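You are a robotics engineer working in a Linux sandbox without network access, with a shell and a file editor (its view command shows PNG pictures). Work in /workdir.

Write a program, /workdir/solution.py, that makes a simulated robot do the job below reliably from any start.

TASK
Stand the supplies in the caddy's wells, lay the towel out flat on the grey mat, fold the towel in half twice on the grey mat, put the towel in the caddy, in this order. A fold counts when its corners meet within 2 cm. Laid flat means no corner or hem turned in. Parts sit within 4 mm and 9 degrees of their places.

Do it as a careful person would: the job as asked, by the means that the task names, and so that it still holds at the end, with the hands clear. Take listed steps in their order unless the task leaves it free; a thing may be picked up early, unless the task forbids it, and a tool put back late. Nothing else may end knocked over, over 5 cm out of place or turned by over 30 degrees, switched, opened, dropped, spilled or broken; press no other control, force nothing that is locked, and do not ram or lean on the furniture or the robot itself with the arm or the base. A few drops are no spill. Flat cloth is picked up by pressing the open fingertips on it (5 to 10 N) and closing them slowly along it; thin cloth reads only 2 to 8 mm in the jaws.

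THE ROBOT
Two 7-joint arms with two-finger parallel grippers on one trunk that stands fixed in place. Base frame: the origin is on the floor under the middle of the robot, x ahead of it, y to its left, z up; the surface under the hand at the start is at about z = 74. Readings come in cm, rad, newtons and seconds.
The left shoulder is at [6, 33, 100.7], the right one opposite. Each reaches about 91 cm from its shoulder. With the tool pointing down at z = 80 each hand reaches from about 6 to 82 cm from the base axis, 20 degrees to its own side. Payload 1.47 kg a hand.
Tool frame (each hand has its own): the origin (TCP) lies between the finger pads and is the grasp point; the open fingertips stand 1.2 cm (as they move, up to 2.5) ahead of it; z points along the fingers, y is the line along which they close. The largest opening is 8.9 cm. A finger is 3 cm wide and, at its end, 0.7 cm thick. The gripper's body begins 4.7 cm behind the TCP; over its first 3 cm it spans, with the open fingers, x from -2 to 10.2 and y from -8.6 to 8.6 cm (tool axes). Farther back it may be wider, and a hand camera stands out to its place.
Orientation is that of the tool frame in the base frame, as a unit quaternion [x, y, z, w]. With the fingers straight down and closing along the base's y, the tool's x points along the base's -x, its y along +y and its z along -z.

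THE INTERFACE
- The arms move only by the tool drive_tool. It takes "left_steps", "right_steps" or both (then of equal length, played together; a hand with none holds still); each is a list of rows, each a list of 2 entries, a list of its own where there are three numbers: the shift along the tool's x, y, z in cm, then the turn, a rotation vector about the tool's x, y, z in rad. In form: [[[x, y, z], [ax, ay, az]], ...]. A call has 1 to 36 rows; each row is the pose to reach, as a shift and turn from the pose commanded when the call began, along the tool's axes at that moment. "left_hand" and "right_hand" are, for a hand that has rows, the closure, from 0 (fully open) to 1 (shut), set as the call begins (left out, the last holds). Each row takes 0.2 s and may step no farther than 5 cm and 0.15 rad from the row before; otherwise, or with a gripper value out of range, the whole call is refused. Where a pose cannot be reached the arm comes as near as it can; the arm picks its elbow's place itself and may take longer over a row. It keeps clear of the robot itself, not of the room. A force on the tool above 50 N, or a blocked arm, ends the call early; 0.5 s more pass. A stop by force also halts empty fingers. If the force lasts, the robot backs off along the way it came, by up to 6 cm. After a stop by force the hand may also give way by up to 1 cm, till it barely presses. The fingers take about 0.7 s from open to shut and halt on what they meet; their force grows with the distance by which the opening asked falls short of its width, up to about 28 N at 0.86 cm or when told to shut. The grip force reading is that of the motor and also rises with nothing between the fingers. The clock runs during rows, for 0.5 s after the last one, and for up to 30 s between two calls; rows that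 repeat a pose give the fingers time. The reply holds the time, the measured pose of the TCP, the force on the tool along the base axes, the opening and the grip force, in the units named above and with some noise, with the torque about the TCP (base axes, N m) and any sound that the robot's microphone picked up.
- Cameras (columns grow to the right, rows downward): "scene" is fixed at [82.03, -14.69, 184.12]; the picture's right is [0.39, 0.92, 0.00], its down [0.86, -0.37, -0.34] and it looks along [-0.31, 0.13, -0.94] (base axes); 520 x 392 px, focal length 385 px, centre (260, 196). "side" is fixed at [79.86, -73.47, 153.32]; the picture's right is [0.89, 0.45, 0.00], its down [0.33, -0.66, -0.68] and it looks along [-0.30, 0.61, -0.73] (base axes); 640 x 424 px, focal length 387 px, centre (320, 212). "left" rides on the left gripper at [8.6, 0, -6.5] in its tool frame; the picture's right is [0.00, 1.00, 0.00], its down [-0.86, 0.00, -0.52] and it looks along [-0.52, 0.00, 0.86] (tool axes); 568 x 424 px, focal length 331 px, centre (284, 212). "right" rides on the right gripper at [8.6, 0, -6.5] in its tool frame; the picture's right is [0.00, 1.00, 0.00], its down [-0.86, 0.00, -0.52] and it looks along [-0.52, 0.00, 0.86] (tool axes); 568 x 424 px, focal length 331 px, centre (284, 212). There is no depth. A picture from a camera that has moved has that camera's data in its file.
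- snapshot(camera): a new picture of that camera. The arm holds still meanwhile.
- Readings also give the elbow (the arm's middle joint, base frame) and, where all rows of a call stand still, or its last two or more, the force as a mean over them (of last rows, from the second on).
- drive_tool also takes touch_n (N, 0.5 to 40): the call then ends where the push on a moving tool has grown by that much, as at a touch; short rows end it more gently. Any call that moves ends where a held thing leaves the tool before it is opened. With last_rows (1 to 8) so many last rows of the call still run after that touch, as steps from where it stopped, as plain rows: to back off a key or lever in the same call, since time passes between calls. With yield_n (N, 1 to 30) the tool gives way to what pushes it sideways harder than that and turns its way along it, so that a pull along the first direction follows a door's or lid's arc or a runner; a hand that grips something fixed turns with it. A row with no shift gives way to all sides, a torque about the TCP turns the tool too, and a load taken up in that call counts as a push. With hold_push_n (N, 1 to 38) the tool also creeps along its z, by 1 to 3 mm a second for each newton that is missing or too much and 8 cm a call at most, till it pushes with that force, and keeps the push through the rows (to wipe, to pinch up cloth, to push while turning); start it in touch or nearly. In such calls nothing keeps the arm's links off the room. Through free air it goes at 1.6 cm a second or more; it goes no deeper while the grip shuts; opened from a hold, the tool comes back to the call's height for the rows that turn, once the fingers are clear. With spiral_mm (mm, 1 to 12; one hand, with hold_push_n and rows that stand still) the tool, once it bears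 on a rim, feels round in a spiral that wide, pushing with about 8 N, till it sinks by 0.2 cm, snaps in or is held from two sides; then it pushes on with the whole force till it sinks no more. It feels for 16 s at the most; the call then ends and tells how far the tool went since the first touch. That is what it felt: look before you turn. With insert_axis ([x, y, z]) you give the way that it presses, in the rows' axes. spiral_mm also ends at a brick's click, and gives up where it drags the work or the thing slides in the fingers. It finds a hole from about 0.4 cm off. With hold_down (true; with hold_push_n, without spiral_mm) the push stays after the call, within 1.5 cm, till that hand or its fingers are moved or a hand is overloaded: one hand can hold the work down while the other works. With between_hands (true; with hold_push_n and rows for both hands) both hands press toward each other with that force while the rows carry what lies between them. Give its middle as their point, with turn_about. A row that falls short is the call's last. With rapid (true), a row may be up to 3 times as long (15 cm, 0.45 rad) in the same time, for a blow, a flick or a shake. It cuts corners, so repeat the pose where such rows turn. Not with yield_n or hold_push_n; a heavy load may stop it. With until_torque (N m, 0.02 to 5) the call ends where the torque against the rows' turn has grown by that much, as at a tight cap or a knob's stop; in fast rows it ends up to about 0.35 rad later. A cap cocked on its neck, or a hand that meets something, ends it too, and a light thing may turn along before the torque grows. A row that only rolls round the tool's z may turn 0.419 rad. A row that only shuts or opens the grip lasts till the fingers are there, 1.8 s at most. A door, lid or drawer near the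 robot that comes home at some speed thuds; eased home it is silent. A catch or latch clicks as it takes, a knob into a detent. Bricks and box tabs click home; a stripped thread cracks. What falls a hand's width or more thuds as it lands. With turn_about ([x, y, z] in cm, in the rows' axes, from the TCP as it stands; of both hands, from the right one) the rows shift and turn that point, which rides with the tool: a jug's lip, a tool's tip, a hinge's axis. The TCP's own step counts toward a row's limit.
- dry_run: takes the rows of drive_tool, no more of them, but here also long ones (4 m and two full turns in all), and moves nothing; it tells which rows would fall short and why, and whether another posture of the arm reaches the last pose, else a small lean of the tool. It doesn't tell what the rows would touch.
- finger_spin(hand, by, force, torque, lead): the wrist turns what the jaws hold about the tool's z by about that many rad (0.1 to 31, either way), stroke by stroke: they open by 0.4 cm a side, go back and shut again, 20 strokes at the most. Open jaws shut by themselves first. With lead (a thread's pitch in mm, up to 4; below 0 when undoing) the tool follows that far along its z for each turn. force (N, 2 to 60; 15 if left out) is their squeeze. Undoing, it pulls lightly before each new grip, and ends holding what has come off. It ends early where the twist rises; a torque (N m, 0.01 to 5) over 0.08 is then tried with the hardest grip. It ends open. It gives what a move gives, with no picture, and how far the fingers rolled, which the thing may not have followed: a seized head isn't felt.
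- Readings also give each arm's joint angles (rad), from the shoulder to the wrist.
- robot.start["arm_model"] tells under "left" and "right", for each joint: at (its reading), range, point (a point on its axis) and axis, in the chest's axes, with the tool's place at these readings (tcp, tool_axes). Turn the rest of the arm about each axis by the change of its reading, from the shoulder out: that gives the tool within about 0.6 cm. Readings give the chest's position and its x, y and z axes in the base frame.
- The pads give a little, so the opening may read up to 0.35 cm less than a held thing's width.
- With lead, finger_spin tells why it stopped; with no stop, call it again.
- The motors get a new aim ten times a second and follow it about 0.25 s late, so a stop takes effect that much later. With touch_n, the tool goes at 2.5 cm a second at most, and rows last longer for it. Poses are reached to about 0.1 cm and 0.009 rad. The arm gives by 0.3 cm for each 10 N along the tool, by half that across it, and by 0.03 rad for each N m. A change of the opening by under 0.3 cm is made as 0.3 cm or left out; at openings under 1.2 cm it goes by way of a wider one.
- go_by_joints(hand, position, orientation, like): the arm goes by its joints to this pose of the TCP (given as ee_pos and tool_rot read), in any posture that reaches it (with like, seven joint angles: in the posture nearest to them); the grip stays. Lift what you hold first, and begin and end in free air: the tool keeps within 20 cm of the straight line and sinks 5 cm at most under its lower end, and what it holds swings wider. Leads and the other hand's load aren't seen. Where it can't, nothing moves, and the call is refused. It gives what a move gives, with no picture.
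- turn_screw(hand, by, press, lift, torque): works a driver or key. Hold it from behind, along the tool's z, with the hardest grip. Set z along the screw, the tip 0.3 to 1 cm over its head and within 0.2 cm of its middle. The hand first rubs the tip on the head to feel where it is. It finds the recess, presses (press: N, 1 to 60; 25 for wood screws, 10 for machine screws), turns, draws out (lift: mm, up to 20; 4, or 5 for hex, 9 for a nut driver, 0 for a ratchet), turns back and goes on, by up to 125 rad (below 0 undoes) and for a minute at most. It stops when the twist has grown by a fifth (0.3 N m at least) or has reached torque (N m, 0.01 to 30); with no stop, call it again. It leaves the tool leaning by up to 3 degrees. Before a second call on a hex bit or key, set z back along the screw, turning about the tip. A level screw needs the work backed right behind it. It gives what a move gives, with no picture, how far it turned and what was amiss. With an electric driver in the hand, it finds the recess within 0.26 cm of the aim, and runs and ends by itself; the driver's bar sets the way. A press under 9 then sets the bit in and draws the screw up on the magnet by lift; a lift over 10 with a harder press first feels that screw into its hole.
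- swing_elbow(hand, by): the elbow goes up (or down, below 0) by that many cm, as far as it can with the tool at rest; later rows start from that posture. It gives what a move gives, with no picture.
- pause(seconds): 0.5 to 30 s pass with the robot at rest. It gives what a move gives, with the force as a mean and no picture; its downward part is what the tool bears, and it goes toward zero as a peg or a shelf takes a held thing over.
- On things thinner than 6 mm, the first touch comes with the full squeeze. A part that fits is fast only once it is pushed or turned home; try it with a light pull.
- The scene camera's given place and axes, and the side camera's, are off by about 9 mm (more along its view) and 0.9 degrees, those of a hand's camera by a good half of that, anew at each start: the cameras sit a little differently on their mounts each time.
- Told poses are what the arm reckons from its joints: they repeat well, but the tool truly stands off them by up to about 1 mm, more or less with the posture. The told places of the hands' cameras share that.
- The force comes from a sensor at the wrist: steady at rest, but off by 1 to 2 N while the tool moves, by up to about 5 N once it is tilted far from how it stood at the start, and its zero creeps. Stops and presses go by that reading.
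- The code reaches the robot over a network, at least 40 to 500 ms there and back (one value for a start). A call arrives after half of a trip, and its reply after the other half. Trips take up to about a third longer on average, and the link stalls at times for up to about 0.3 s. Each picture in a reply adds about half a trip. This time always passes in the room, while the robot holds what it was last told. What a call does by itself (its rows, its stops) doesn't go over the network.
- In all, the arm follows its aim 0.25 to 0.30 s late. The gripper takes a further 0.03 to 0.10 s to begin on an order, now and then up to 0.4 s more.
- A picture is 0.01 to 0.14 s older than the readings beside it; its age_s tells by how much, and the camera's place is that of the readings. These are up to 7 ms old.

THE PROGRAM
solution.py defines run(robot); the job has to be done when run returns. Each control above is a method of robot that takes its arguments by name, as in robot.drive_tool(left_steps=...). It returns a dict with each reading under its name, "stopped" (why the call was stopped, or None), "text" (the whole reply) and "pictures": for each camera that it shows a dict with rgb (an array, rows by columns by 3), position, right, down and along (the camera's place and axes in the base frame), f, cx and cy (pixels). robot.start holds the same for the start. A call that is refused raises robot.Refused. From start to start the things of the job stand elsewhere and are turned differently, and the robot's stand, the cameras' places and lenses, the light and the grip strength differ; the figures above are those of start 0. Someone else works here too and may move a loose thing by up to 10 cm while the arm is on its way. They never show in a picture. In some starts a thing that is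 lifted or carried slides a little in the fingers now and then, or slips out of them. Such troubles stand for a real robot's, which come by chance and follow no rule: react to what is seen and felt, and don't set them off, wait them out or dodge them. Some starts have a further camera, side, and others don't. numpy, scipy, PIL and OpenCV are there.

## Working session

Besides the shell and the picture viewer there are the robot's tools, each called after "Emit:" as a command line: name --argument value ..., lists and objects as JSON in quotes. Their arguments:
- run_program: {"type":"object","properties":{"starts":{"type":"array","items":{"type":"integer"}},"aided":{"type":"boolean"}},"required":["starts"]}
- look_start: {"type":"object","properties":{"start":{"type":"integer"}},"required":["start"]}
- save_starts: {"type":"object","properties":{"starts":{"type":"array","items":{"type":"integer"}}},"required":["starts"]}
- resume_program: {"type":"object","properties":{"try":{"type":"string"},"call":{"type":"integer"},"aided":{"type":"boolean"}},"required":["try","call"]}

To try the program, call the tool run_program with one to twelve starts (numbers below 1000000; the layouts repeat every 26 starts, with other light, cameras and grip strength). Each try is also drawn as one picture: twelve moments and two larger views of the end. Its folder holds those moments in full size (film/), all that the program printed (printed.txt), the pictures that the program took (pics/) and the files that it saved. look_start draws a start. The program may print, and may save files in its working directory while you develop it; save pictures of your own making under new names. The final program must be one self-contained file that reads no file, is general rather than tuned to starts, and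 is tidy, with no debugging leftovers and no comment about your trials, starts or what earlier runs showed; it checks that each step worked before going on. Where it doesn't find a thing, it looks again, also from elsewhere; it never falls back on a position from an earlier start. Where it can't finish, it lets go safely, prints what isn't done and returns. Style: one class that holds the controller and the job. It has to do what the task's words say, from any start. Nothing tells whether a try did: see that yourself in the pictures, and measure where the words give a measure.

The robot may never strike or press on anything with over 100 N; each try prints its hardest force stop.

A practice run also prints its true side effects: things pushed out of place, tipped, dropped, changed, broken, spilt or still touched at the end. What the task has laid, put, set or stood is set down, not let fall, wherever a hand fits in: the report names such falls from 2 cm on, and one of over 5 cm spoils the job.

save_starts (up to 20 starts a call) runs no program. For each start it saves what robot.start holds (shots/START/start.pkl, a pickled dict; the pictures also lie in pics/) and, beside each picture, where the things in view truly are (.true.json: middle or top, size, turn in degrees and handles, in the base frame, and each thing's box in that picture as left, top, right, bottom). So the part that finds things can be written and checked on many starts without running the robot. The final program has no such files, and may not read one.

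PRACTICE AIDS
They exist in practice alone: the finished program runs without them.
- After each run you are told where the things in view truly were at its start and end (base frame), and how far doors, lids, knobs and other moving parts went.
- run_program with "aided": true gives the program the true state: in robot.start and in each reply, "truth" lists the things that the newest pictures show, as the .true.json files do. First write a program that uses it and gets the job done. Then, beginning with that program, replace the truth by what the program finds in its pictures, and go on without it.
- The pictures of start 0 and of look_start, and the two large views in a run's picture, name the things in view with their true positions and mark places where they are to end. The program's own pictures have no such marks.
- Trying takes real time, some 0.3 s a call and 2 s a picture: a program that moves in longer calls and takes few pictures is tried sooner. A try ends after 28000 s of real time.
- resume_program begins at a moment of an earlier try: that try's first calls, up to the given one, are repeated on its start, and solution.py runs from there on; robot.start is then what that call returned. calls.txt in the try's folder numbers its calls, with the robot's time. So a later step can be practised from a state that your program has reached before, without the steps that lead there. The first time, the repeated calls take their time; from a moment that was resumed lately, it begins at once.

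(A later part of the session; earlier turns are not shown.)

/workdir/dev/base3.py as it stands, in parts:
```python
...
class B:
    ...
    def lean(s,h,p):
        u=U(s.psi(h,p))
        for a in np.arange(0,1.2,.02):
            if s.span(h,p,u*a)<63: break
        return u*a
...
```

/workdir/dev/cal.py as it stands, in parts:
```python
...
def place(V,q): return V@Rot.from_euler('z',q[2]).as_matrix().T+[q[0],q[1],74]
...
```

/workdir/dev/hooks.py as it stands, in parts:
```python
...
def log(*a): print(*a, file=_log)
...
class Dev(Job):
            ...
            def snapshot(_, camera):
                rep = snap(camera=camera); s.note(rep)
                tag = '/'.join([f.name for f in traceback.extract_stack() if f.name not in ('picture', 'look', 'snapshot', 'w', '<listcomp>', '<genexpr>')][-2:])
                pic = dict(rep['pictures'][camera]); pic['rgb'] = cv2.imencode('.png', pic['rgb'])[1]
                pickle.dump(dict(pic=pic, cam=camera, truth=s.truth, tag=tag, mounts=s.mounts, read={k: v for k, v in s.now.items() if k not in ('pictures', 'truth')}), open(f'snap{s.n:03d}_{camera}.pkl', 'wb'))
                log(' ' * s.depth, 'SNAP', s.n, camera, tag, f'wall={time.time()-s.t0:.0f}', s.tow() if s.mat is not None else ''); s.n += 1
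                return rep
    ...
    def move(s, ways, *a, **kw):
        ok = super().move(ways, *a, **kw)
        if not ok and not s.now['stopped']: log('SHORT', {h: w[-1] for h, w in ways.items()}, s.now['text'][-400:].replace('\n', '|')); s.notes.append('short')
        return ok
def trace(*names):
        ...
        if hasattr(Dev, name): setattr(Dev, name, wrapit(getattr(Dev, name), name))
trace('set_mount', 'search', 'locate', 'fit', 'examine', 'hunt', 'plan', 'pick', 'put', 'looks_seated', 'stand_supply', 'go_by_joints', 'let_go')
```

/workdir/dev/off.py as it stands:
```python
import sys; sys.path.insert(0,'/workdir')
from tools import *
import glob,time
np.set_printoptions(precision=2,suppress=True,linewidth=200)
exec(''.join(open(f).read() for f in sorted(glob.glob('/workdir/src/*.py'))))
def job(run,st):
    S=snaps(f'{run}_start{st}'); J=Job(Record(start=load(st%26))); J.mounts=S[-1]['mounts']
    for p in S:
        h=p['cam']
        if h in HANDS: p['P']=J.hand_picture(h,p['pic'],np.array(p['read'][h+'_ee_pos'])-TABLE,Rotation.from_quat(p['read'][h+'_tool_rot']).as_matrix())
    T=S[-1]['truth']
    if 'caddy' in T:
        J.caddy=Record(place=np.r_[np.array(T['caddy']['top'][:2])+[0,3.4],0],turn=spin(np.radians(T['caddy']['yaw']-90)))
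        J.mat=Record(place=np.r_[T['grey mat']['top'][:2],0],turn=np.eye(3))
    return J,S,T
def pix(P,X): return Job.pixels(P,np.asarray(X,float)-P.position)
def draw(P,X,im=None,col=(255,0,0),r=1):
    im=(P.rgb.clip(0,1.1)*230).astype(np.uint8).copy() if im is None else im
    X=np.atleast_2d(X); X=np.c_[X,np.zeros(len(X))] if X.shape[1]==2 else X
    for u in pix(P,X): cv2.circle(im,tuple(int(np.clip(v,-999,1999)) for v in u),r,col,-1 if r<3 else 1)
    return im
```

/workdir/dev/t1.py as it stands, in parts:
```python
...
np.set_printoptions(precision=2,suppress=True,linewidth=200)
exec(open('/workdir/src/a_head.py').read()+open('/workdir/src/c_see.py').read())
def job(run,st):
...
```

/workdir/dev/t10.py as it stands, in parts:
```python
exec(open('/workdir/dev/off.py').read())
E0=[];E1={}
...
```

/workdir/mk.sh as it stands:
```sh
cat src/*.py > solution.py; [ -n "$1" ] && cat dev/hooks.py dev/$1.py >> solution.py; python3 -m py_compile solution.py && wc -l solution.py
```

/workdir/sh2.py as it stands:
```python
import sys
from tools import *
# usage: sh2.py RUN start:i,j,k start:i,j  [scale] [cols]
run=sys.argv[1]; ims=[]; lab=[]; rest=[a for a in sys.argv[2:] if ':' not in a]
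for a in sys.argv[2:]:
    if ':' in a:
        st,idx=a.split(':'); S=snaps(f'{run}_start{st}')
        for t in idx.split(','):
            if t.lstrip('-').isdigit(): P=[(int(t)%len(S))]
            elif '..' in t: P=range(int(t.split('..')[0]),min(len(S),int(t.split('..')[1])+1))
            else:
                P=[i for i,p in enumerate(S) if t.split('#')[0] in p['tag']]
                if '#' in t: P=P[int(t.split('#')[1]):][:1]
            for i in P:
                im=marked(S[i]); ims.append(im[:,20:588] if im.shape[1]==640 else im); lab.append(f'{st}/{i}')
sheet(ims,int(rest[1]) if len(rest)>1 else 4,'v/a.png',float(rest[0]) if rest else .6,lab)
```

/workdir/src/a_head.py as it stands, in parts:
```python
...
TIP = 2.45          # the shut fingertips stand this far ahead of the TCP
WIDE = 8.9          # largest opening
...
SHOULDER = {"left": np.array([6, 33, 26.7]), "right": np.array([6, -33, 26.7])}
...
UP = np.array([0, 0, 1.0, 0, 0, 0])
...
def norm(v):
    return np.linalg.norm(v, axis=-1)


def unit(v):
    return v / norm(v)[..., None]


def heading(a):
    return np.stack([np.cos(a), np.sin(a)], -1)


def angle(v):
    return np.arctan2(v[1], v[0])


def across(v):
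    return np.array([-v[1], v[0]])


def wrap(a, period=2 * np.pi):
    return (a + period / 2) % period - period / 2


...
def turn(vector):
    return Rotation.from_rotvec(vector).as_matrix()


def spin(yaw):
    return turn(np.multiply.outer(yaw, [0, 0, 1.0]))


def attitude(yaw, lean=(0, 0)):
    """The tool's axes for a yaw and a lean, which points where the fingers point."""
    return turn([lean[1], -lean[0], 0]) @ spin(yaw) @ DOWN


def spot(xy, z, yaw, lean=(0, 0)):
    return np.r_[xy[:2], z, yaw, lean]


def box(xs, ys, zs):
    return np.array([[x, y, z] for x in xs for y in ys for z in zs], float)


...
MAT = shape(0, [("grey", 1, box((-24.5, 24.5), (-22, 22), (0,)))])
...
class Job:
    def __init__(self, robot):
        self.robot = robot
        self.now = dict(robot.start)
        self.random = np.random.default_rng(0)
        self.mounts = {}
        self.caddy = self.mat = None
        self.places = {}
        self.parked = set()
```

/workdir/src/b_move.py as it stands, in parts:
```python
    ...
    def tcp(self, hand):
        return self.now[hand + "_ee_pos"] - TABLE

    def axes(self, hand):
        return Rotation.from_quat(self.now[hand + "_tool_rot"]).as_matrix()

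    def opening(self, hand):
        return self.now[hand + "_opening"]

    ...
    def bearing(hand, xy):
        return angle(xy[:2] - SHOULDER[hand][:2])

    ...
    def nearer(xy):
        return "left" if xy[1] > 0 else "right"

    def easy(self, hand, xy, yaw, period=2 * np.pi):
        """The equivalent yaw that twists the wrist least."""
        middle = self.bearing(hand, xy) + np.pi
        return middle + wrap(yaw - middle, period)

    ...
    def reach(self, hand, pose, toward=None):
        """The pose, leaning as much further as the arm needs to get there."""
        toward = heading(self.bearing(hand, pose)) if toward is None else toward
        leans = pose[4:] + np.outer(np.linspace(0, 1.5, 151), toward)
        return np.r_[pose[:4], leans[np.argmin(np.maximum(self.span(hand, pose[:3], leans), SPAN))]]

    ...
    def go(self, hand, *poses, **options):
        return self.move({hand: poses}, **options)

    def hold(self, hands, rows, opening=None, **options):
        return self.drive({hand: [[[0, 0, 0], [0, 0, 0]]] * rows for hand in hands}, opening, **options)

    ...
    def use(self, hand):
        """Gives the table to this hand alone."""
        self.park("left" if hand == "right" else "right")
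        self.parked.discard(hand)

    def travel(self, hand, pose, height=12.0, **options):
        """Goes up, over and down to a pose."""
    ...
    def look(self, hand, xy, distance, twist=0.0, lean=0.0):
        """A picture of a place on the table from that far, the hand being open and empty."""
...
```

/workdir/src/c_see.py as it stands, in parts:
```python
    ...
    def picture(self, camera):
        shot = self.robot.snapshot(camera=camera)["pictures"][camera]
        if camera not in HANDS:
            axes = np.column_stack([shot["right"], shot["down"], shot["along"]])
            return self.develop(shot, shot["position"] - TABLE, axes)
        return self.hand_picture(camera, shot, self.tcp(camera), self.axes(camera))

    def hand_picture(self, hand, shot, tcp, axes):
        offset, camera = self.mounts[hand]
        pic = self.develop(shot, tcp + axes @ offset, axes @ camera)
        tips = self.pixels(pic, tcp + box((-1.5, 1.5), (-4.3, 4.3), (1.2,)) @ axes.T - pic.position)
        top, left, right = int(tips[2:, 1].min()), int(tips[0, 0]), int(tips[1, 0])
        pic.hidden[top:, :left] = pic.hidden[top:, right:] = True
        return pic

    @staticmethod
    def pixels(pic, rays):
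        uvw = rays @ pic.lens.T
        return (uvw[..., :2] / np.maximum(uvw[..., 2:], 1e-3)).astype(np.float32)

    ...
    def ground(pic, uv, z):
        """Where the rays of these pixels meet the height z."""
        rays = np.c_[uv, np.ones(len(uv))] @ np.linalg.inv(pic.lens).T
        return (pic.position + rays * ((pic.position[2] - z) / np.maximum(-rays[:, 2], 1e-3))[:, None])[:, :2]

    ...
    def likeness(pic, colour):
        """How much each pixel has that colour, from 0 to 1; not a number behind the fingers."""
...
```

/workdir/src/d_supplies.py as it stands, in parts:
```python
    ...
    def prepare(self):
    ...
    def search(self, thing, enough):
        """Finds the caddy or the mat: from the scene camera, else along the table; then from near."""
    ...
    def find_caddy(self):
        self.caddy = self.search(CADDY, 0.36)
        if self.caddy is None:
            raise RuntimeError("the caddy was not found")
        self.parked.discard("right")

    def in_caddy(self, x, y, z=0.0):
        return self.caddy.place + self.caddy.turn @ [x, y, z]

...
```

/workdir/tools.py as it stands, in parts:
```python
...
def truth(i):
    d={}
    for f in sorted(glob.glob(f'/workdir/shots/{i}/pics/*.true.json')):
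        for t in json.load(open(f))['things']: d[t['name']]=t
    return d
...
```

```bash
cd /workdir && python3 - <<'E'
p='src/c_see.py'; s=open(p).read()
s=s.replace("self.hand_picture(camera, shot, self.tcp(camera), self.axes(camera))","self.hand_picture(camera, shot, self.tcp(camera), self.axes(camera), self.opening(camera))")
s=s.replace("def hand_picture(self, hand, shot, tcp, axes):","def hand_picture(self, hand, shot, tcp, axes, opening):")
s=s.replace("box((-1.5, 1.5), (-4.3, 4.3), (1.2,))","box((-1.5, 1.5), np.array([-0.48, 0.48]) * opening, (1.2,))")
open(p,'w').write(s)
p='dev/off.py'; s=open(p).read()
s=s.replace(".as_matrix())\n",".as_matrix(),p['read'][h+'_opening'])\n"); open(p,'w').write(s)
E
git diff 2>/dev/null | head -1; python3 - <<'E'
# hidden rows for a partly shut hand: the tips stand further ahead, keep the old mask for held supplies
p='/workdir/src/c_see.py'; s=open(p).read()
print(s[s.index('    def hand_picture'):s.index('    @staticmethod\n    def pixels')])
E
cat > src/e_spread.py <<'E'

    # ---------------------------------------------------------------- handling cloth

    def find_mat(self):
        """Finds the mat, and plans the towel's place on it within the reach of both hands."""
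        self.mat = self.search(MAT, 0.15)
        if self.mat is None:
            raise RuntimeError("the grey mat was not found")
        self.main = self.nearer(self.mat.place)
        self.other = "left" if self.main == "right" else "right"
        self.side = 1 if self.other == "left" else -1
        self.mat.axes = spin(wrap(angle(self.mat.turn[:, 0]), np.pi / 2))[:2, :2] * [1, self.side]
        beds = np.linspace([0, 0], [-8.5, 0], 18).tolist() + [[-8.5, 0.7], [-8.5, 1.4]]
        strain = [norm(self.on_mat(x + 15, y + 19) - SHOULDER[self.other][:2]) for x, y in beds]
        self.bed = np.array(beds[np.argmin(np.maximum(strain, 78))])

    def way(self, x, y):
        """A direction on the mat: x away from the robot, y toward the farther hand's side."""
        return self.mat.axes @ [x, y]

    def on_mat(self, x, y):
        return self.mat.place[:2] + self.way(x, y)

    def outline(self, pic, limit=22):
        """The towel's outline on the table, and which of its points are real edges.

        Blue that lies more than limit past the caddy's middle is not the towel's.
        """
        mask = (self.likeness(pic, "blue") > 0.5).astype(np.uint8)
        uv = np.argwhere(mask)
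        mask[tuple(uv.T)] = (self.ground(pic, uv[:, ::-1], 0) - self.caddy.place[:2]) @ self.caddy.turn[:2, 1] < limit
        mask = cv2.morphologyEx(mask, cv2.MORPH_CLOSE, np.ones((5, 5), np.uint8))
        uv = max(cv2.findContours(mask, cv2.RETR_EXTERNAL, cv2.CHAIN_APPROX_NONE)[0],
                 key=cv2.contourArea, default=np.zeros((1, 1, 2), int))[:, 0]
        blind = cv2.dilate(pic.hidden.astype(np.uint8), np.ones((5, 5), np.uint8), borderValue=1)
        points = self.ground(pic, uv, 0.3)
        return Record(points=points, real=blind[uv[:, 1], uv[:, 0]] == 0,
                      area=cv2.contourArea(points.astype(np.float32)))

    def survey(self, first, size=50):
        """The towel's whole outline, looked for at that place first."""
        for xy in (first, self.on_mat(0, 0), self.in_caddy(28, -5), self.in_caddy(0, 0), self.on_mat(25, -20 * self.side)):
            for distance in (size, size + 7, size + 14):
                hand = self.main if norm(xy[:2] - self.mat.place[:2]) < 30 else self.nearer(xy)
                self.use(hand)
                seen = self.outline(self.look(hand, xy, distance, -self.bearing(hand, xy), 0.4))
                if seen.area < 40:
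                    break
                if seen.real.all() or distance > size + 10:
                    return seen.points
                xy = (seen.points.min(0) + seen.points.max(0)) / 2
        raise RuntimeError("the towel was not found")

    def spot_corner(self, hand, corner, outward, radius=4.0):
        """The corner near that place that juts out that way, as the hand's camera sees it now."""
        seen = self.outline(self.picture(hand))
        near = seen.points[seen.real & (norm(seen.points - corner) < radius)]
        tip = near[np.argmax(near @ outward)] if len(near) else None
        return tip if tip is not None and norm(tip - corner) < radius - 0.3 else None

    def pinch_pose(self, hand, middle, inward, opening, tilt):
        """The pose in which open fingertips touch down across a hem; it leans along the hem if it must."""
        yaw = self.easy(hand, middle, angle(inward) + np.pi / 2, np.pi)
        along = across(inward) * np.sign(across(inward) @ heading(self.bearing(hand, middle)))
        pose = self.reach(hand, spot(middle, 2, yaw, inward * tilt), along)
        if norm(pose[4:]) > 0.8:
            pose = self.reach(hand, spot(middle, 2, yaw, inward * tilt))
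        dip = abs(attitude(yaw, pose[4:])[2])
        return spot(middle + along * min(1.05, 2.8 * dip[0]), 0.3 + 1.5 * dip[0] + (opening / 2 + 0.7) * dip[1],
                    yaw, pose[4:])

    @staticmethod
    def above(pose, height):
        """The pose drawn back along the fingers to that much higher."""
        fingers = attitude(0, pose[4:])[:, 2]
        return pose + np.r_[fingers / min(fingers[2], -0.7) * height * [1, 1, 0], 0, 0, 0] + UP * height

    def has_cloth(self, *hands):
        return all(0.14 < self.opening(hand) < 3.5 for hand in hands)

    def pinch(self, hand, pose, opening, push=7):
        """Presses the open fingertips on the cloth, shuts them and lifts them a little."""
        self.go(hand, *[self.above(pose, height) for height in (2.5, 1, 0.5)], opening=opening, touch_n=8)
        self.hold([hand], 5, hold_push_n=push)
        self.hold([hand], 2, 0, hold_push_n=push)
        self.go(hand, self.above(pose, 2), step=2)
        return self.has_cloth(hand)

    def take_corner(self, hand, corner, inward, along=(0, 0), inset=1.0, opening=4.0):
        """Pinches a corner after a close look: across the tip, or across a hem that runs along."""
        outward, offset = -unit(inward + along), 1.6 * np.array(along)
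        self.parked.discard(hand)
        for more in (0, 0.6, 1.2):
            aim = self.pinch_pose(hand, corner + offset + inward * (inset + more), inward, opening + more, 0.1)
            self.travel(hand, self.above(aim, 7), 0 if more else 9, opening=opening + more)
            corner = self.spot_corner(hand, corner, outward)
            if corner is None:
                return False
            aim = self.pinch_pose(hand, corner + offset + inward * (inset + more), inward, opening + more, 0.1)
            if self.pinch(hand, aim, opening + more):
                return True
        return False

    def take_tip(self, hand, points, tip):
        """Pinches a tip of the outline; a hand that has to lean shuts across its lean."""
        inward = unit(points[norm(points - tip) < 6].mean(0) - tip)
        if norm(self.reach(hand, spot(tip, 2, 0))[4:]) < 0.05:
            return self.take_corner(hand, tip, inward)
        hems = sorted((heading(angle(inward) + half) for half in (np.pi / 4, -np.pi / 4)),
                      key=lambda hem: abs(hem @ heading(self.bearing(hand, tip))))
        return self.take_corner(hand, tip, *hems)

    def take_edge(self, ends, **style):
        """Pinches both ends of a hem, given the other hand's end first, with the towel beyond it."""
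        along = unit(ends[1] - ends[0])
        inward = across(along) * self.side
        return (self.take_corner(self.other, ends[0], inward, along, **style)
                and self.take_corner(self.main, ends[1], inward, -along, **style))

    def carry(self, ways, step=3.5):
        """Moves hands that hold the towel; tells whether they still do."""
        return self.move(ways, step) and self.has_cloth(*ways)

    def carry_both(self, *pairs, step=3.5):
        return self.carry(dict(zip((self.other, self.main), zip(*pairs))), step)

    def release(self, *hands, opening=3.0):
        self.hold(hands, 2, opening)
        self.move({hand: [self.above(self.pose(hand), 3), self.pose(hand) + UP * 10] for hand in hands}, step=3)

    def drop_towel(self):
        """Lets down on the mat whatever the hands hold of the towel."""
        for hand in (self.other, self.main):
            if hand not in self.parked and self.now[hand + "_grip_force"] > 5:
                pose = self.pose(hand)
                if self.has_cloth(hand) and pose[2] > 5:
                    goal = self.on_mat(-12, 12 if hand == self.other else -12)
                    self.go(hand, spot(goal, pose[2], pose[3]), spot(goal, 4, pose[3]), step=3.5)
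                self.release(hand)

    def stretch(self, pair, most):
        """Draws the hands apart, with poses pair(width), until the cloth pulls; gives that width."""
        slack = None
        for width in np.arange(min(self.gap(), most - 2), most, 1.2):
            self.move(dict(zip((self.other, self.main), zip(pair(width)))), step=2, settle=1)
            line = unit(self.tcp("right") - self.tcp("left"))
            pull = np.subtract(self.now["left_ft_force"], self.now["right_ft_force"]) @ line / 2
            slack = min(pull, 0.8) if slack is None else slack
            if pull > slack + 1.2:
                break
        return width

    def gap(self):
        return norm(self.pose("left")[:3] - self.pose("right")[:3])

    # ---------------------------------------------------------------- spreading the towel

    def find_diagonal(self, points):
        """Hangs the towel from a corner and lays it down long; takes it by its two ends."""
        main, middle = self.main, points.mean(0)
        handy = unit(self.mat.place[:2] - middle) * min(norm(self.mat.place[:2] - middle) / 50, 0.5)
        beyond = np.maximum(norm(points - SHOULDER[main][:2]) - 76, 0) + 20 * self.is_by_caddy(points)
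        corner = points[np.argmax(norm(points - middle) - beyond
                                  + (points - middle) @ (handy + self.random.normal(0, 0.1, 2)))]
        self.use(main)
        if not self.take_tip(main, points, corner):
            return False
        first, along, pose = self.on_mat(-17, 13), self.way(0.707, -0.707), self.pose(main)
        yaw = self.easy(main, first, angle(along) + np.pi / 2, np.pi)
        way = [spot(pose, 12, pose[3]), spot((pose[:2] + self.on_mat(12, 0)) / 2, 36, pose[3]),
               *[spot(first + along * run, height, yaw) for run, height in ((44, 54), (46, 49), (22, 24), (3, 4), (1, 2))]]
        if not self.carry({main: way}):
            return False
        self.release(main)
        points = self.survey(first + along * 24, 58)
        tip = points[np.argmax(norm(points - first))]
        end = points[np.argmax(norm(points - tip))]
        return (norm(tip - end) > 42 and self.take_tip(main, points, tip)
                and self.take_tip(self.other, points, end))

    def is_by_caddy(self, points):
        return (abs((points - self.caddy.place[:2]) @ self.caddy.turn[:2, :2]) < [14.5, 15]).all(1)

    def find_long_hem(self):
        """Lays the towel, held by its diagonal, as two triangles; the main hand takes the far tip."""
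        main, first = self.main, self.on_mat(-17, 13)
        along, out = self.way(0.707, -0.707), self.way(0.707, 0.707)
        yaws, width = [self.pose(hand)[3] for hand in (self.other, main)], self.gap() - 2

        def pair(width, off=21, height=30):
            return [spot(first + out * off + along * run, height, yaw) for run, yaw in zip((0, width), yaws)]

        if not self.carry_both(pair(width, 2, 14), pair(width)):
            return False
        width = self.stretch(pair, 50.1) - 1
        if not self.carry_both(*[pair(width, *leg) for leg in ((21, 25), (11, 13), (-1, 3), (-3, 1.5))], step=3):
            return False
        self.release(main)
        seen, held = self.outline(self.look(main, first + along * 25 + out * 12, 44, lean=0.4)), self.pose(self.other)[:2]
        tip = seen.points[np.argmax(seen.points @ (out + 0.6 * along) - 99 * ((seen.points - held) @ out < 10))]
        return 34 < norm(tip - held) < 44 and self.take_tip(main, seen.points, tip)

    def lay(self, toward):
        """Hangs the towel from the long hem that the hands hold, and lays it across the mat."""
        hands, (x, y) = (self.other, self.main), self.bed + self.drift * toward
        starts, width = [self.pose(hand) for hand in hands], self.gap() - 3
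        square = angle(self.way(1, 0)) + np.pi / 2
        yaws = [pose[3] + wrap(square - pose[3], np.pi) * toward for pose in starts]

        def pair(width, ahead=3 if toward else -9, height=36):
            return [spot(self.on_mat(x + ahead, y + 18.3 - run), height, yaw) for run, yaw in zip((0, width), yaws)]

        if toward:
            lift = [[spot(pose, 12, pose[3]) for pose in starts]]
        else:
            steep = self.on_mat(x - 8, y - 8)
            high = np.sqrt(max((width + 1) ** 2 - norm(steep - starts[0][:2]) ** 2, 100))
            lift = [[starts[0], spot(starts[1], 8, yaws[1])], [starts[0], spot(steep, high + 2, yaws[1])],
                    [starts[0] + UP * 18, spot(steep, high + 20, yaws[1])]]
        if not self.carry_both(*lift, pair(width)):
            return False
        width = self.stretch(pair, 40.6) - 0.7
        legs = (((16, 33), (16, 28), (3, 15), (-9, 3), (-12.3, 1.2)) if toward else
                ((-16, 33), (-16, 28), (-3, 15), (10, 4)))
        if not self.carry_both(*[pair(width, *leg) for leg in legs], step=3):
            return False
        if toward:
            self.hold(hands, 2, 3.5)
            back = np.r_[self.way(-5, 0), 0, 0, 0, 0]
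            lows = [spot(pose, 0.9 + 1.5 * np.sin(norm(pose[4:])), pose[3], pose[4:]) for pose in map(self.pose, hands)]
            self.move({hand: [low, low + back, low + back + UP * 10] for hand, low in zip(hands, lows)}, step=2)
        else:
            self.release(*hands)
        return True

    def measure(self, points):
        """An outline as four corners (near ones first, the other hand's first) and its faults."""
        local = (points - self.mat.place[:2]) @ self.mat.axes
        order = [np.argmax(local @ way) for way in ((-1, 1), (-1, -1), (1, -1), (1, 1))]
        corners, bows, fills = points[order], [], []
        contour = points.astype(np.float32)
        for k, corner in enumerate(corners):
            along = unit(corners[k - 3] - corner + 1e-6)
            marks = corner + np.linspace(0.1, 0.9, 17)[:, None] * (corners[k - 3] - corner)
            bows.append(max(abs(cv2.pointPolygonTest(contour, mark.tolist(), True)) for mark in marks))
            ring = points[abs(norm(points - corner) - 3) < 0.3] - corner
            fills.append(np.ptp(wrap(np.arctan2(ring[:, 1], ring[:, 0]) - angle(along))) if len(ring) else np.pi)
        return Record(corners=corners, sides=norm(np.roll(corners, -1, 0) - corners), bows=np.array(bows),
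                      angles=np.degrees(fills), area=cv2.contourArea(contour), local=local[order])

    def is_flat(self, shape):
        return (shape.area > 1130 and (abs(shape.sides - [40, 30, 40, 30]) < 1.6).all()
                and shape.bows.max() < 1.3 and shape.angles.max() < 115)

    def is_in_bed(self, shape):
        return ((abs(shape.local) < [24.5, 22]).all()
                and norm(shape.corners[3] - SHOULDER[self.other][:2]) < max(84, self.bed_reach() + 1))

    def bed_reach(self):
        return norm(self.on_mat(*self.bed + [15, 20]) - SHOULDER[self.other][:2])

    def has_near_hem(self, shape):
        ends = shape.corners[:2]
        return (36 < shape.sides[0] < 42 and shape.bows[0] < 3 and shape.area > 700
                and shape.local[:2, 0].min() > -25.3 and not self.is_by_caddy(ends).any()
                and norm(ends[0] - SHOULDER[self.other][:2]) < 84)

    def spread(self, points):
        """Works on the towel until it lies flat in its place; gives its shape."""
        relaid = 0
        for _ in range(24):
            shape = self.measure(points)
            if self.is_flat(shape) and self.is_in_bed(shape):
                return shape
            if relaid and shape.area > 1080:
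                self.drift += 0.8 * (self.bed - shape.local.mean(0))
            if self.has_near_hem(shape) and relaid < 4:
                relaid += 1
                done = self.take_edge(shape.corners[:2]) and self.lay(True)
            else:
                relaid = 0
                done = self.find_diagonal(points) and self.find_long_hem() and self.lay(False)
            if not done:
                self.drop_towel()
            points = self.survey(self.on_mat(*self.bed))
        raise RuntimeError("the towel does not lie flat on the mat")
E
python3 - <<'E'
p='/workdir/src/a_head.py'; s=open(p).read()
s=s.replace("        self.caddy = self.mat = None\n","        self.caddy = self.mat = None\n        self.main = self.other = self.side = self.bed = None\n        self.drift = np.zeros(2)\n")
open(p,'w').write(s)
p='/workdir/dev/hooks.py'; s=open(p).read()
s=s.replace("trace('set_mount',","trace('find_diagonal','find_long_hem','lay','measure','spot_corner','pinch','take_corner','stretch','drop_towel','spread','fold_once','fold_again','stow','set_mount',")
s+='''
def quick(j):
    """calibrate, find caddy and mat"""
    j.prepare(); j.find_caddy(); j.find_mat(); log('BED',j.bed)
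def side_snap(j):
    j.robot.snapshot(camera='side' if 'side' in j.robot.start['pictures'] else 'scene')
'''
open(p,'w').write(s)
E
cat > dev/run_spread.py <<'E'
def run(robot):
    j=Dev(robot); quick(j); out=[]
    def lay(toward):
        ok=Dev.lay(j,toward); out.append(('T' if toward else 'A')+('' if ok else '!')); return ok
    def stretch(pair,most):
        w=Dev.stretch(j,pair,most); out.append(f'w{w:.0f}')
        if most<45: side_snap(j)
        return w
    def measure(p):
        s=Dev.measure(j,p); out.append(f"{j.truth['towel']['lies_open']}/{s.area/12:.0f}"); return s
    j.lay,j.stretch,j.measure=lay,stretch,measure
    pts=j.survey(j.in_caddy(28,-5))
    for k in range(4):
        sh=j.measure(pts)
        if j.now['t']>380: break
        if j.has_near_hem(sh) and not j.is_flat(sh): ok=j.take_edge(sh.corners[:2]) and j.lay(True)
        else: ok=j.find_diagonal(pts) and j.find_long_hem() and j.lay(False)
        if not ok: out.append('drop'); j.drop_towel()
        pts=j.survey(j.on_mat(*j.bed))
    else: j.measure(pts)
    print(j.notes,*out)
E
sh mk.sh run_spread
```

```text
    def hand_picture(self, hand, shot, tcp, axes, opening):
        offset, camera = self.mounts[hand]
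        pic = self.develop(shot, tcp + axes @ offset, axes @ camera)
        tips = self.pixels(pic, tcp + box((-1.5, 1.5), np.array([-0.48, 0.48]) * opening, (1.2,)) @ axes.T - pic.position)
        top, left, right = int(tips[2:, 1].min()), int(tips[0, 0]), int(tips[1, 0])
        pic.hidden[top:, :left] = pic.hidden[top:, right:] = True
        return pic


1118 solution.py
```

```bash
cd /workdir && python3 - <<'E'
p='src/c_see.py'; s=open(p).read()
s=s.replace('''        tips = self.pixels(pic, tcp + box((-1.5, 1.5), np.array([-0.48, 0.48]) * opening, (1.2,)) @ axes.T - pic.position)
''','''        tips = box((-1.5, 1.5), (-0.48 * opening, 0.48 * opening), (TIP - 1.25 * (opening / WIDE) ** 2,))
        tips = self.pixels(pic, tcp + tips @ axes.T - pic.position)
''')
open(p,'w').write(s)
E
sh mk.sh run_spread
```

```text
1119 solution.py
```

Emit:
run_program --starts '[0,2,4,7,13,25]' --aided true

```text
start 0: the program ran to its end; ended at 343 s after 164 calls; force stops 0; side effects: none; picture: runs/017_start0/film.png
truly, at the start (base frame, cm): receiver battery middle [64.0, 25.1, 76.8], turned 75.0 degrees; shaft oiler middle [28.4, 35.4, 78.1], turned 17.0 degrees; spares case middle [64.1, 32.2, 76.3], turned 20.0 degrees; grease pot middle [38.4, 31.7, 76.3], turned -125.0 degrees; cell tester middle [39.4, 38.0, 77.2], turned 135.0 degrees; towel middle [72.2, 8.9, 76.3], its own corners [[72.8, 16.6, 74.3], [65.0, 8.6, 74.4], [67.0, -4.0, 74.5], [77.6, 17.6, 76.1]], 23% lying open; grey mat top [49.0, -24.2, 74.0], turned 90.0 degrees; caddy top [39.5, 10.4, 74.4], turned 90.0 degrees; pond caddy middle [39.5, 13.8, 75.5], turned -90.0 degrees; knurled nut middle [33.5, 51.0, 74.9], turned -90.0 degrees; scrap tray middle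 [50.5, 51.0, 75.5], turned -90.0 degrees; chipped propeller middle [33.5, 58.0, 75.3], turned -90.0 degrees
truly, at the end (base frame, cm): receiver battery middle [64.0, 25.1, 76.8], turned 75.0 degrees; shaft oiler middle [28.4, 35.4, 78.1], turned 17.0 degrees; spares case middle [64.1, 32.2, 76.3], turned 20.0 degrees; grease pot middle [38.4, 31.7, 76.3], turned -125.0 degrees; cell tester middle [39.4, 38.0, 77.2], turned 135.0 degrees; towel middle [50.4, -21.8, 74.3], its own corners [[35.6, -42.7, 74.4], [67.2, -40.6, 74.9], [64.5, -1.0, 74.3], [33.1, -4.0, 74.3]], 100% lying open; grey mat top [49.0, -24.2, 74.0], turned 90.0 degrees; caddy top [39.5, 10.4, 74.4], turned 90.0 degrees; chipped propeller middle [33.5, 58.0, 75.3], turned -90.0 degrees; knurled nut middle [33.5, 51.0, 74.9], turned -90.0 degrees; knurled nut middle [33.5, 65.0, 74.9], turned -90.0 degrees; spinner nut middle [33.5, 71.0, 75.2], turned -90.0 degrees
[] 0.23/23 w45 w36 A 0.93/96 w36 T 0.99/104 w37 T 1.0/104 w37 T 1.0/104

start 2: the program ran to its end; ended at 460 s after 199 calls; force stops 0; side effects: none; picture: runs/017_start2/film.png
truly, at the start (base frame, cm): receiver battery middle [76.0, 39.2, 76.8], turned -83.0 degrees; shaft oiler middle [67.6, 34.7, 78.1], turned -96.0 degrees; spares case middle [47.7, 38.1, 76.3], turned -75.0 degrees; grease pot middle [33.8, 40.3, 76.3], turned 155.0 degrees; cell tester middle [57.7, 42.8, 77.2], turned 2.0 degrees; towel middle [73.2, 16.3, 76.4], its own corners [[77.3, 22.8, 74.3], [66.5, 19.3, 74.4], [63.7, 6.1, 74.5], [80.6, 22.1, 76.0]], 22% lying open; grey mat top [54.0, -19.2, 74.0], turned 90.0 degrees; caddy top [44.5, 15.4, 74.4], turned 90.0 degrees; knurled nut middle [38.5, 56.0, 74.9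], turned -90.0 degrees; pond caddy middle [44.5, 18.8, 75.5], turned -90.0 degrees; chipped propeller middle [38.5, 63.0, 75.3], turned -90.0 degrees; scrap tray middle [55.5, 56.0, 75.5], turned -90.0 degrees; knurled nut middle [38.5, 70.0, 74.9], turned -90.0 degrees
truly, at the end (base frame, cm): receiver battery middle [76.0, 39.2, 76.8], turned -83.0 degrees; shaft oiler middle [67.6, 34.7, 78.1], turned -96.0 degrees; spares case middle [47.7, 38.1, 76.3], turned -75.0 degrees; grease pot middle [33.8, 40.3, 76.3], turned 155.0 degrees; cell tester middle [57.7, 42.8, 77.2], turned 2.0 degrees; towel middle [46.8, -40.6, 76.3], its own corners [[46.1, -37.5, 77.8], [65.9, -41.7, 74.6], [38.7, -34.7, 74.3], [43.4, -37.4, 74.3]], 31% lying open; grey mat top [54.0, -19.2, 74.0], turned 90.0 degrees; caddy top [44.5, 15.4, 74.4], turned 90.0 degrees; knurled nut middle [38.5, 56.0, 74.9], turned -90.0 degrees; chipped propeller middle [38.5, 63.0, 75.3], turned -90.0 degrees; knurled nut middle [38.5, 70.0, 74.9], turned -90.0 degrees; spinner nut middle [38.5, 76.0, 75.2], turned -90.0 degrees
[] 0.22/22 w44 w34 A 0.83/87 w49 w36 A 0.93/96 w49 w40 A! drop 0.31/33

start 4: the program ran to its end; ended at 331 s after 167 calls; force stops 0; side effects: none; picture: runs/017_start4/film.png
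truly, at the start (base frame, cm): receiver battery middle [51.9, 15.3, 76.8], turned 88.0 degrees; shaft oiler middle [34.5, 15.3, 78.1], turned -85.0 degrees; spares case middle [60.3, 6.3, 76.3], turned 66.0 degrees; grease pot middle [45.4, 13.5, 76.3], turned -109.0 degrees; cell tester middle [67.3, 11.6, 77.2], turned -161.0 degrees; towel middle [65.1, -12.9, 76.4], its own corners [[68.7, -5.7, 74.3], [58.6, -10.6, 74.4], [56.5, -23.7, 74.4], [71.7, -6.3, 76.7]], 22% lying open; grey mat top [49.0, -44.2, 74.0], turned 90.0 degrees; caddy top [39.5, -9.6, 74.4], turned 90.0 degrees; propeller nozzle middle [36.5, 64.0, 75.8], turned -90.0 degrees; spinner nut middle [33.5, 51.0, 75.2], turned -90.0 degrees; knurled nut middle [33.5, 45.0, 74.9], turned -90.0 degrees; chipped propeller middle [33.5, 38.0, 75.3], turned -90.0 degrees; pond caddy middle [39.5, -6.2, 75.5], turned -90.0 degrees; knurled nut middle [33.5, 31.0, 74.9], turned -90.0 degrees; scrap tray middle [50.5, 31.0, 75.5], turned -90.0 degrees; leaflet middle [75.4, 48.0, 87.3], turned -90.0 degrees
truly, at the end (base frame, cm): receiver battery middle [51.9, 15.3, 76.8], turned 88.0 degrees; shaft oiler middle [34.5, 15.3, 78.1], turned -85.0 degrees; spares case middle [60.3, 6.3, 76.3], turned 66.0 degrees; grease pot middle [45.4, 13.5, 76.3], turned -109.0 degrees; cell tester middle [67.3, 11.6, 77.2], turned -161.0 degrees; towel middle [38.2, -44.7, 74.5], its own corners [[26.9, -63.9, 74.3], [52.3, -64.9, 74.3], [53.1, -25.2, 74.5], [26.9, -25.3, 74.3]], 86% lying open; grey mat top [49.0, -44.2, 74.0], turned 90.0 degrees; caddy top [39.5, -9.6, 74.4], turned 90.0 degrees
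[] 0.22/23 w46 w38 A 0.76/80 w37 T 0.86/89 w37 T 0.87/91 w36 T 0.86/90

start 7: the program ran to its end; ended at 320 s after 156 calls; force stops 0; side effects: none; picture: runs/017_start7/film.png
truly, at the start (base frame, cm): receiver battery middle [57.0, 22.2, 76.8], turned -72.0 degrees; shaft oiler middle [34.0, 35.7, 78.1], turned -135.0 degrees; spares case middle [58.0, 32.8, 76.3], turned 22.0 degrees; grease pot middle [43.8, 34.8, 76.3], turned -130.0 degrees; cell tester middle [67.5, 32.3, 77.2], turned -138.0 degrees; towel middle [63.7, 4.8, 76.4], its own corners [[64.8, 12.0, 74.3], [56.4, 5.0, 74.4], [58.0, -8.3, 74.3], [69.1, 13.3, 77.1]], 24% lying open; grey mat top [49.0, -24.2, 74.0], turned 90.0 degrees; caddy top [39.5, 10.4, 74.4], turned 90.0 degrees; pond caddy middle [39.5, 13.8, 75.5], turned -90.0 degrees; knurled nut middle [33.5, 51.0, 74.9], turned -90.0 degrees; scrap tray middle [50.5, 51.0, 75.5], turned -90.0 degrees; chipped propeller middle [33.5, 58.0, 75.3], turned -90.0 degrees
truly, at the end (base frame, cm): receiver battery middle [57.0, 22.2, 76.8], turned -72.0 degrees; shaft oiler middle [34.0, 35.7, 78.1], turned -135.0 degrees; spares case middle [58.0, 32.8, 76.3], turned 22.0 degrees; grease pot middle [43.8, 34.8, 76.3], turned -130.0 degrees; cell tester middle [67.5, 32.3, 77.2], turned -138.0 degrees; towel middle [52.6, -24.8, 75.0], its own corners [[32.0, -38.9, 74.3], [63.3, -39.8, 75.6], [57.6, -2.3, 74.4], [60.2, -30.9, 74.3]], 52% lying open; grey mat top [49.0, -24.2, 74.0], turned 90.0 degrees; caddy top [39.5, 10.4, 74.4], turned 90.0 degrees; chipped propeller middle [33.5, 58.0, 75.3], turned -90.0 degrees; knurled nut middle [33.5, 51.0, 74.9], turned -90.0 degrees; knurled nut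 middle [33.5, 65.0, 74.9], turned -90.0 degrees; spinner nut middle [33.5, 71.0, 75.2], turned -90.0 degrees
[] 0.24/24 drop 0.24/24 drop 0.24/24 w48 w36 A 0.44/44 w50 w34 A 0.52/53

start 13: the program ran to its end; ended at 344 s after 178 calls; force stops 0; side effects: none; picture: runs/017_start13/film.png
truly, at the start (base frame, cm): receiver battery middle [73.6, 62.5, 76.8], turned -60.0 degrees; shaft oiler middle [46.2, 71.8, 78.1], turned 27.0 degrees; spares case middle [64.6, 73.1, 76.3], turned -6.0 degrees; grease pot middle [30.2, 72.4, 76.3], turned 103.0 degrees; cell tester middle [59.6, 66.3, 77.2], turned -99.0 degrees; towel middle [71.0, 46.9, 76.4], its own corners [[73.5, 54.3, 74.3], [63.8, 48.2, 74.4], [63.7, 35.4, 74.4], [78.1, 54.2, 76.5]], 23% lying open; grey mat top [49.0, 15.8, 74.0], turned 90.0 degrees; caddy top [39.5, 50.4, 74.4], turned 90.0 degrees; teal t-shirt middle [47.6, -18.2, 76.6], its own corners (two of the hem, then the upper outer ends) [[42.5, -28.5, 74.2], [40.8, -11.2, 74.7], [46.5, -14.1, 74.1], [47.2, -22.8, 74.1]], the middle of its top edge [48.9, -11.3, 75.1], 22% lying open; knurled nut middle [33.5, 91.0, 74.9], turned -90.0 degrees; pond caddy middle [39.5, 53.8, 75.5], turned -90.0 degrees
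truly, at the end (base frame, cm): receiver battery middle [73.6, 62.5, 76.8], turned -60.0 degrees; shaft oiler middle [46.2, 71.8, 78.1], turned 27.0 degrees; spares case middle [64.6, 73.1, 76.3], turned -6.0 degrees; grease pot middle [30.2, 72.4, 76.3], turned 103.0 degrees; cell tester middle [59.6, 66.3, 77.2], turned -99.0 degrees; towel middle [49.5, 20.9, 75.3], its own corners [[33.0, 3.1, 76.3], [54.9, 17.4, 74.3], [61.1, 30.2, 74.5], [64.4, 23.0, 74.3]], 40% lying open; grey mat top [49.0, 15.8, 74.0], turned 90.0 degrees; caddy top [39.5, 50.4, 74.4], turned 90.0 degrees; folded teal t-shirt middle [45.0, -44.7, 77.1], turned -89.0 degrees; folded teal t-shirt middle [46.0, -44.3, 75.0], turned -91.0 degrees
[] 0.23/23 w50 w36 A 0.87/91 w46 w37 A 0.91/93 w37 T 0.92/96 drop 0.4/40

start 25: the program ran to its end; ended at 319 s after 154 calls; force stops 0; side effects: none; picture: runs/017_start25/film.png
truly, at the start (base frame, cm): receiver battery middle [48.6, 0.6, 76.8], turned 14.0 degrees; shaft oiler middle [37.5, 3.7, 78.1], turned -2.0 degrees; spares case middle [66.7, -1.1, 76.3], turned 2.0 degrees; grease pot middle [79.6, -7.2, 76.3], turned -75.0 degrees; cell tester middle [33.1, -1.5, 77.2], turned -175.0 degrees; towel middle [73.2, -25.7, 76.4], its own corners [[74.4, -18.1, 74.3], [66.1, -25.5, 74.4], [66.8, -38.0, 74.5], [79.1, -17.0, 76.7]], 23% lying open; grey mat top [54.0, -59.2, 74.0], turned 90.0 degrees; caddy top [44.5, -24.6, 74.4], turned 90.0 degrees; propeller nozzle middle [41.5, 49.0, 75.8], turned -90.0 degrees; spinner nut middle [38.5, 36.0, 75.2], turned -90.0 degrees; knurled nut middle [38.5, 30.0, 74.9], turned -90.0 degrees; pond caddy middle [44.5, -21.2, 75.5], turned -90.0 degrees; chipped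 propeller middle [38.5, 23.0, 75.3], turned -90.0 degrees
truly, at the end (base frame, cm): receiver battery middle [48.6, 0.6, 76.8], turned 14.0 degrees; shaft oiler middle [37.5, 3.7, 78.1], turned -2.0 degrees; spares case middle [66.7, -1.1, 76.3], turned 2.0 degrees; grease pot middle [79.6, -7.2, 76.3], turned -75.0 degrees; cell tester middle [33.1, -1.5, 77.2], turned -175.0 degrees; towel middle [41.0, -62.0, 74.4], its own corners [[50.6, -83.2, 77.3], [33.2, -71.3, 74.9], [29.9, -39.4, 74.3], [60.5, -46.4, 74.3]], 95% lying open; grey mat top [54.0, -59.2, 74.0], turned 90.0 degrees; caddy top [44.5, -24.6, 74.4], turned 90.0 degrees; propeller nozzle middle [41.5, 49.0, 75.8], turned -90.0 degrees; spinner nut middle [38.5, 36.0, 75.2], turned -90.0 degrees
['short'] 0.23/23 w38 drop 0.73/76 w40 T 0.8/82 w40 T 0.82/84 w40 T 0.95/98
```

```bash
cd /workdir && python3 sh2.py 017 0:survey 4:survey 2:survey 13:survey 25:survey 7:survey .46 5
```

```text
(no output)
```

View /workdir/v/a.png

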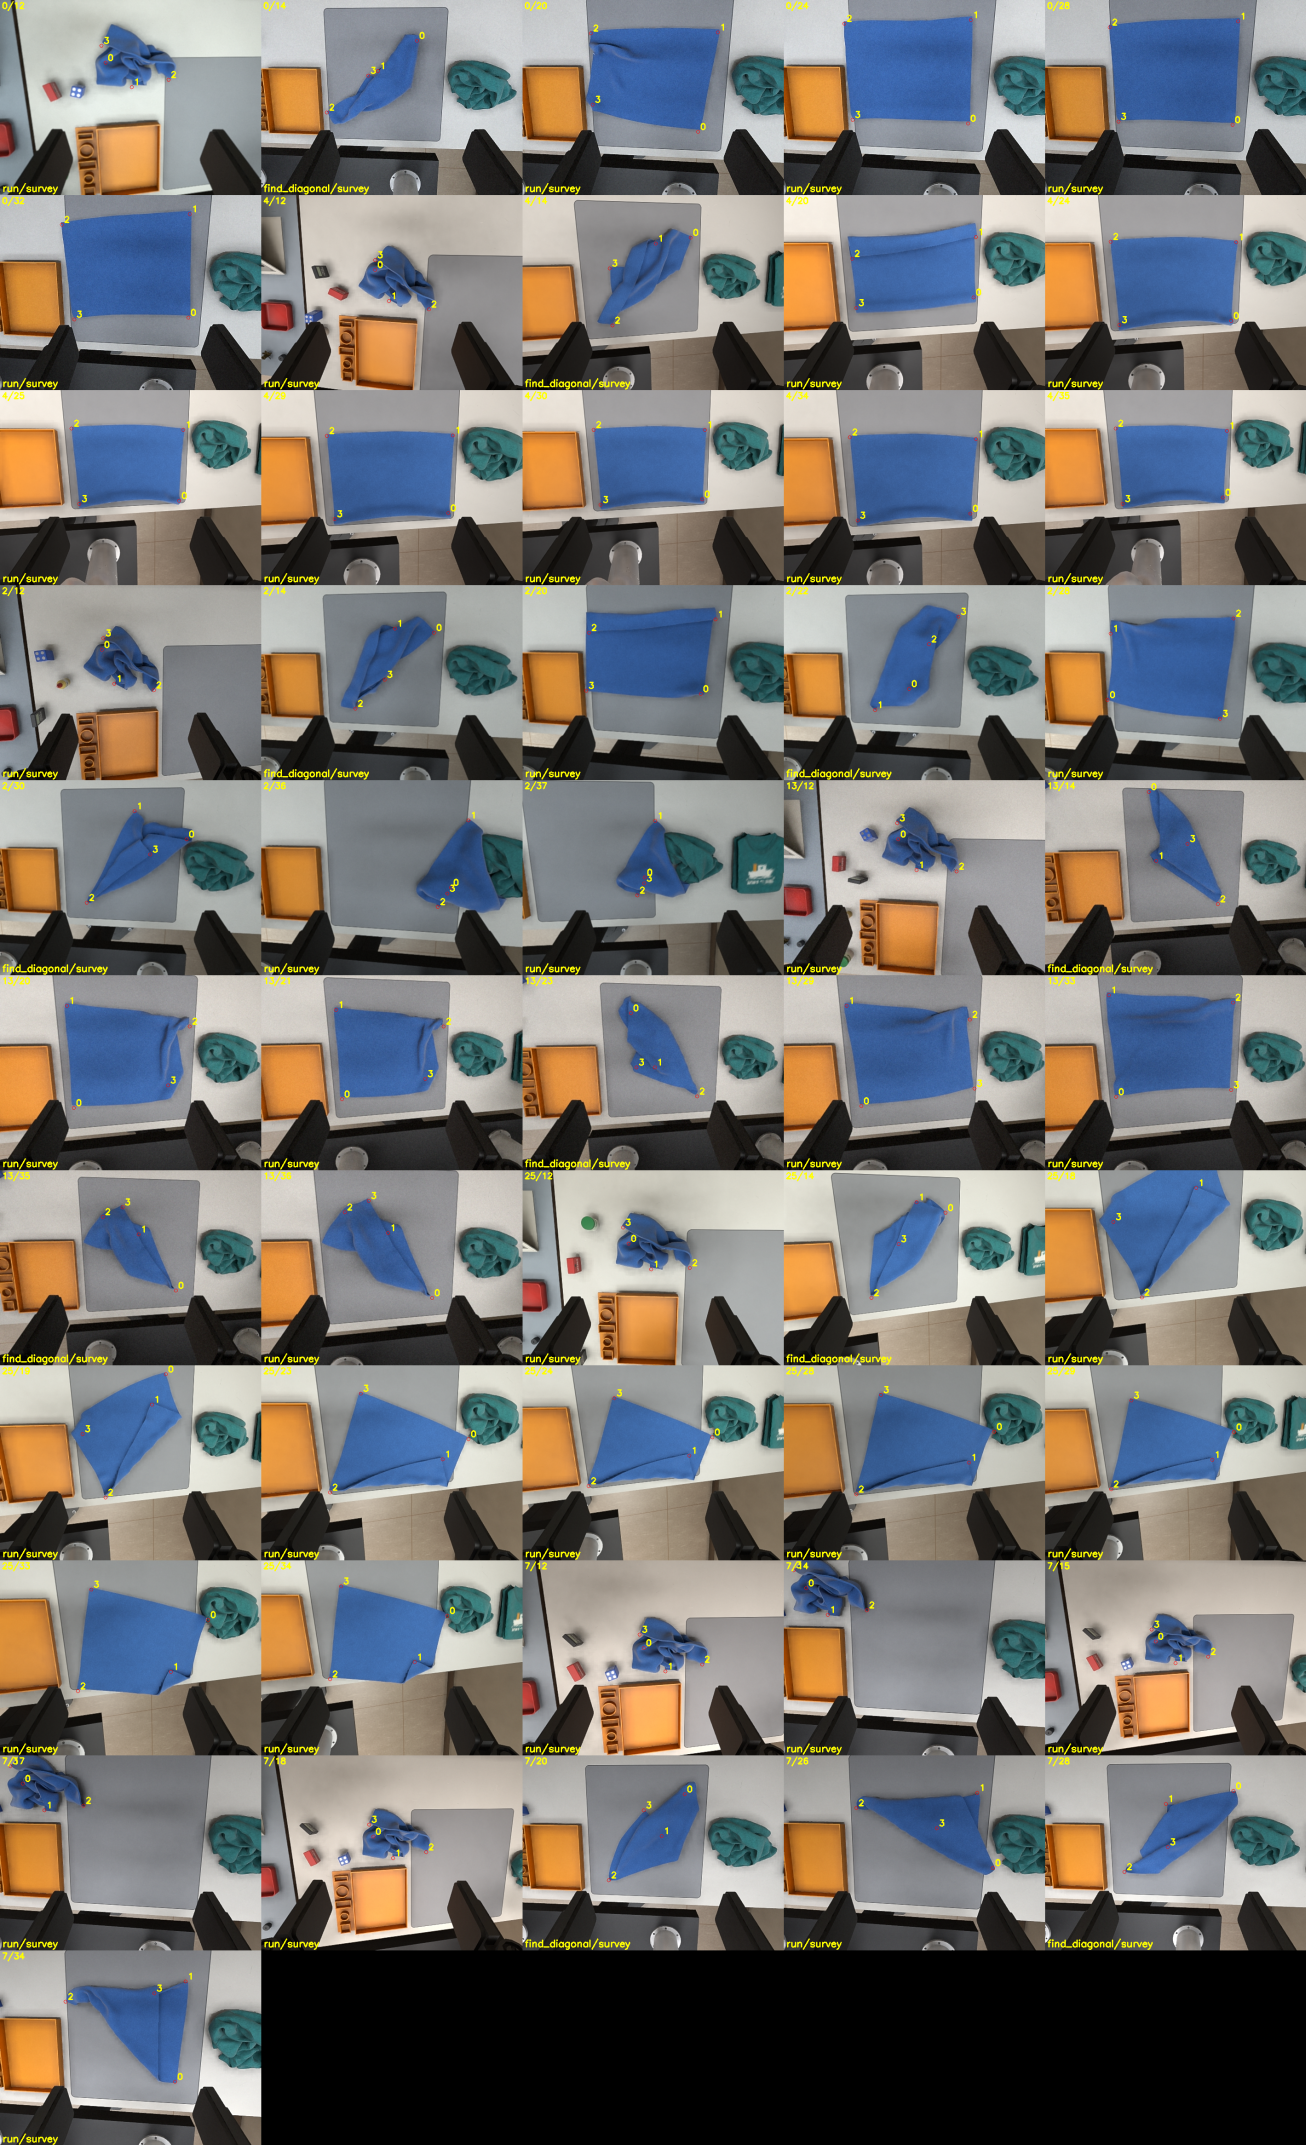

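```bash
cd /workdir && f() { grep -v '>fit\|<fit\|go_by' | sed 's/ q \[[^]]*\]//; s/(the readings.*//' | cut -c1-140; }; awk '/>find_diagonal/,/<find_diagonal/' runs/017_start7/log.txt | f | sed -n 2,9p; echo ...; grep -B7 '<lay False' runs/017_start2/log.txt | f; echo ...; grep -A1 SHORT runs/017_start25/log.txt | cut -c1-420 | head -1; grep -h '<measure' runs/017_start0/log.txt | tail -2 | cut -c1-330; grep -h '<pinch' runs/017_*/log.txt | sed 's/ *//' | sort | uniq -c
```

```text
 >take_corner right [ 61.64 -10.27] [-0.18  0.98]
   drive r n=18 t=68 o=4.00>3.96 [ 61.61 -10.06   7.43   3.32  -0.02   0.1 ] F [-0.1  0.1 -0.2] 
  >spot_corner right [ 61.64 -10.27] [ 0.18 -0.98]
    SNAP 13 right take_corner/spot_corner wall=83 [15.8 35.7  0.3  7.4 28.7  0.4  9.  15.4  0.3 20.1 37.   3.1] 0.24
  <spot_corner None
 <take_corner False
<find_diagonal False
>find_diagonal array(437, 2)
...
   drive r n=2 t=433 o=None>0.27 [ 45.02 -39.69  35.97   2.25  -0.    -0.  ] F [ 0.  -0.2 -0.6] stopped in row 2 (left hand): the held thing
   drive l n=2 t=435 o=None>0.0 [44.9  -1.04 35.99  0.79  0.    0.  ] F [ 0.1  0.2 -0.2] 
   drive r n=2 t=435 o=None>0.27 [ 45.07 -40.89  36.     2.25   0.    -0.  ] F [ 0.   0.4 -0.6] 
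 <stretch 39.85
  SNAP 35 side stretch/side_snap wall=1037 [ -5.  -19.    7.6  -8.7 -21.9  37.5 -15.6 -16.    0.3 -10.7 -18.2   0.3] 0.13
  drive l n=18 t=440 o=None>0.0 [63.71 -0.99  3.91  0.8  -0.01 -0.  ] F [ 0.3  0.5 -0.4] 
  drive r n=18 t=440 o=None>0.27 [ 63.92 -40.02   3.95   2.25  -0.     0.01] F [-0.5 -0.2 -0.2] 
<lay False
...
SHORT {'left': array([ 27.83, -39.05,  11.31,   1.58,   0.1 ,  -0.26]), 'right': array([ 28.21, -78.46,  10.9 ,   1.57,   0.  ,  -0.  ])} e: [-0.07, 0.02, -0.01]|right_opening: 3.51|right_grip_force: 0.1|right_joint angles: [-1.62, 0.476, 0.513, 2.091, -0.372, 0.66, 0.714]|right_elbow: [7.71, -50.59, 124.6]|left joints allow a turn about the tool's z of: [2.618, -1.92]|right joints allow a turn about the tool's z of:
<measure {corners=[[ 34.31  -3.87]
<measure {corners=[[ 33.56  -4.05]
     60 <pinch True
```

```bash
cd /workdir && python3 sh2.py 017 7:13,16,25,33 2:19,27,35 0:19 13:19,28 4:19,23 .55 4
```

```text
(no output)
```

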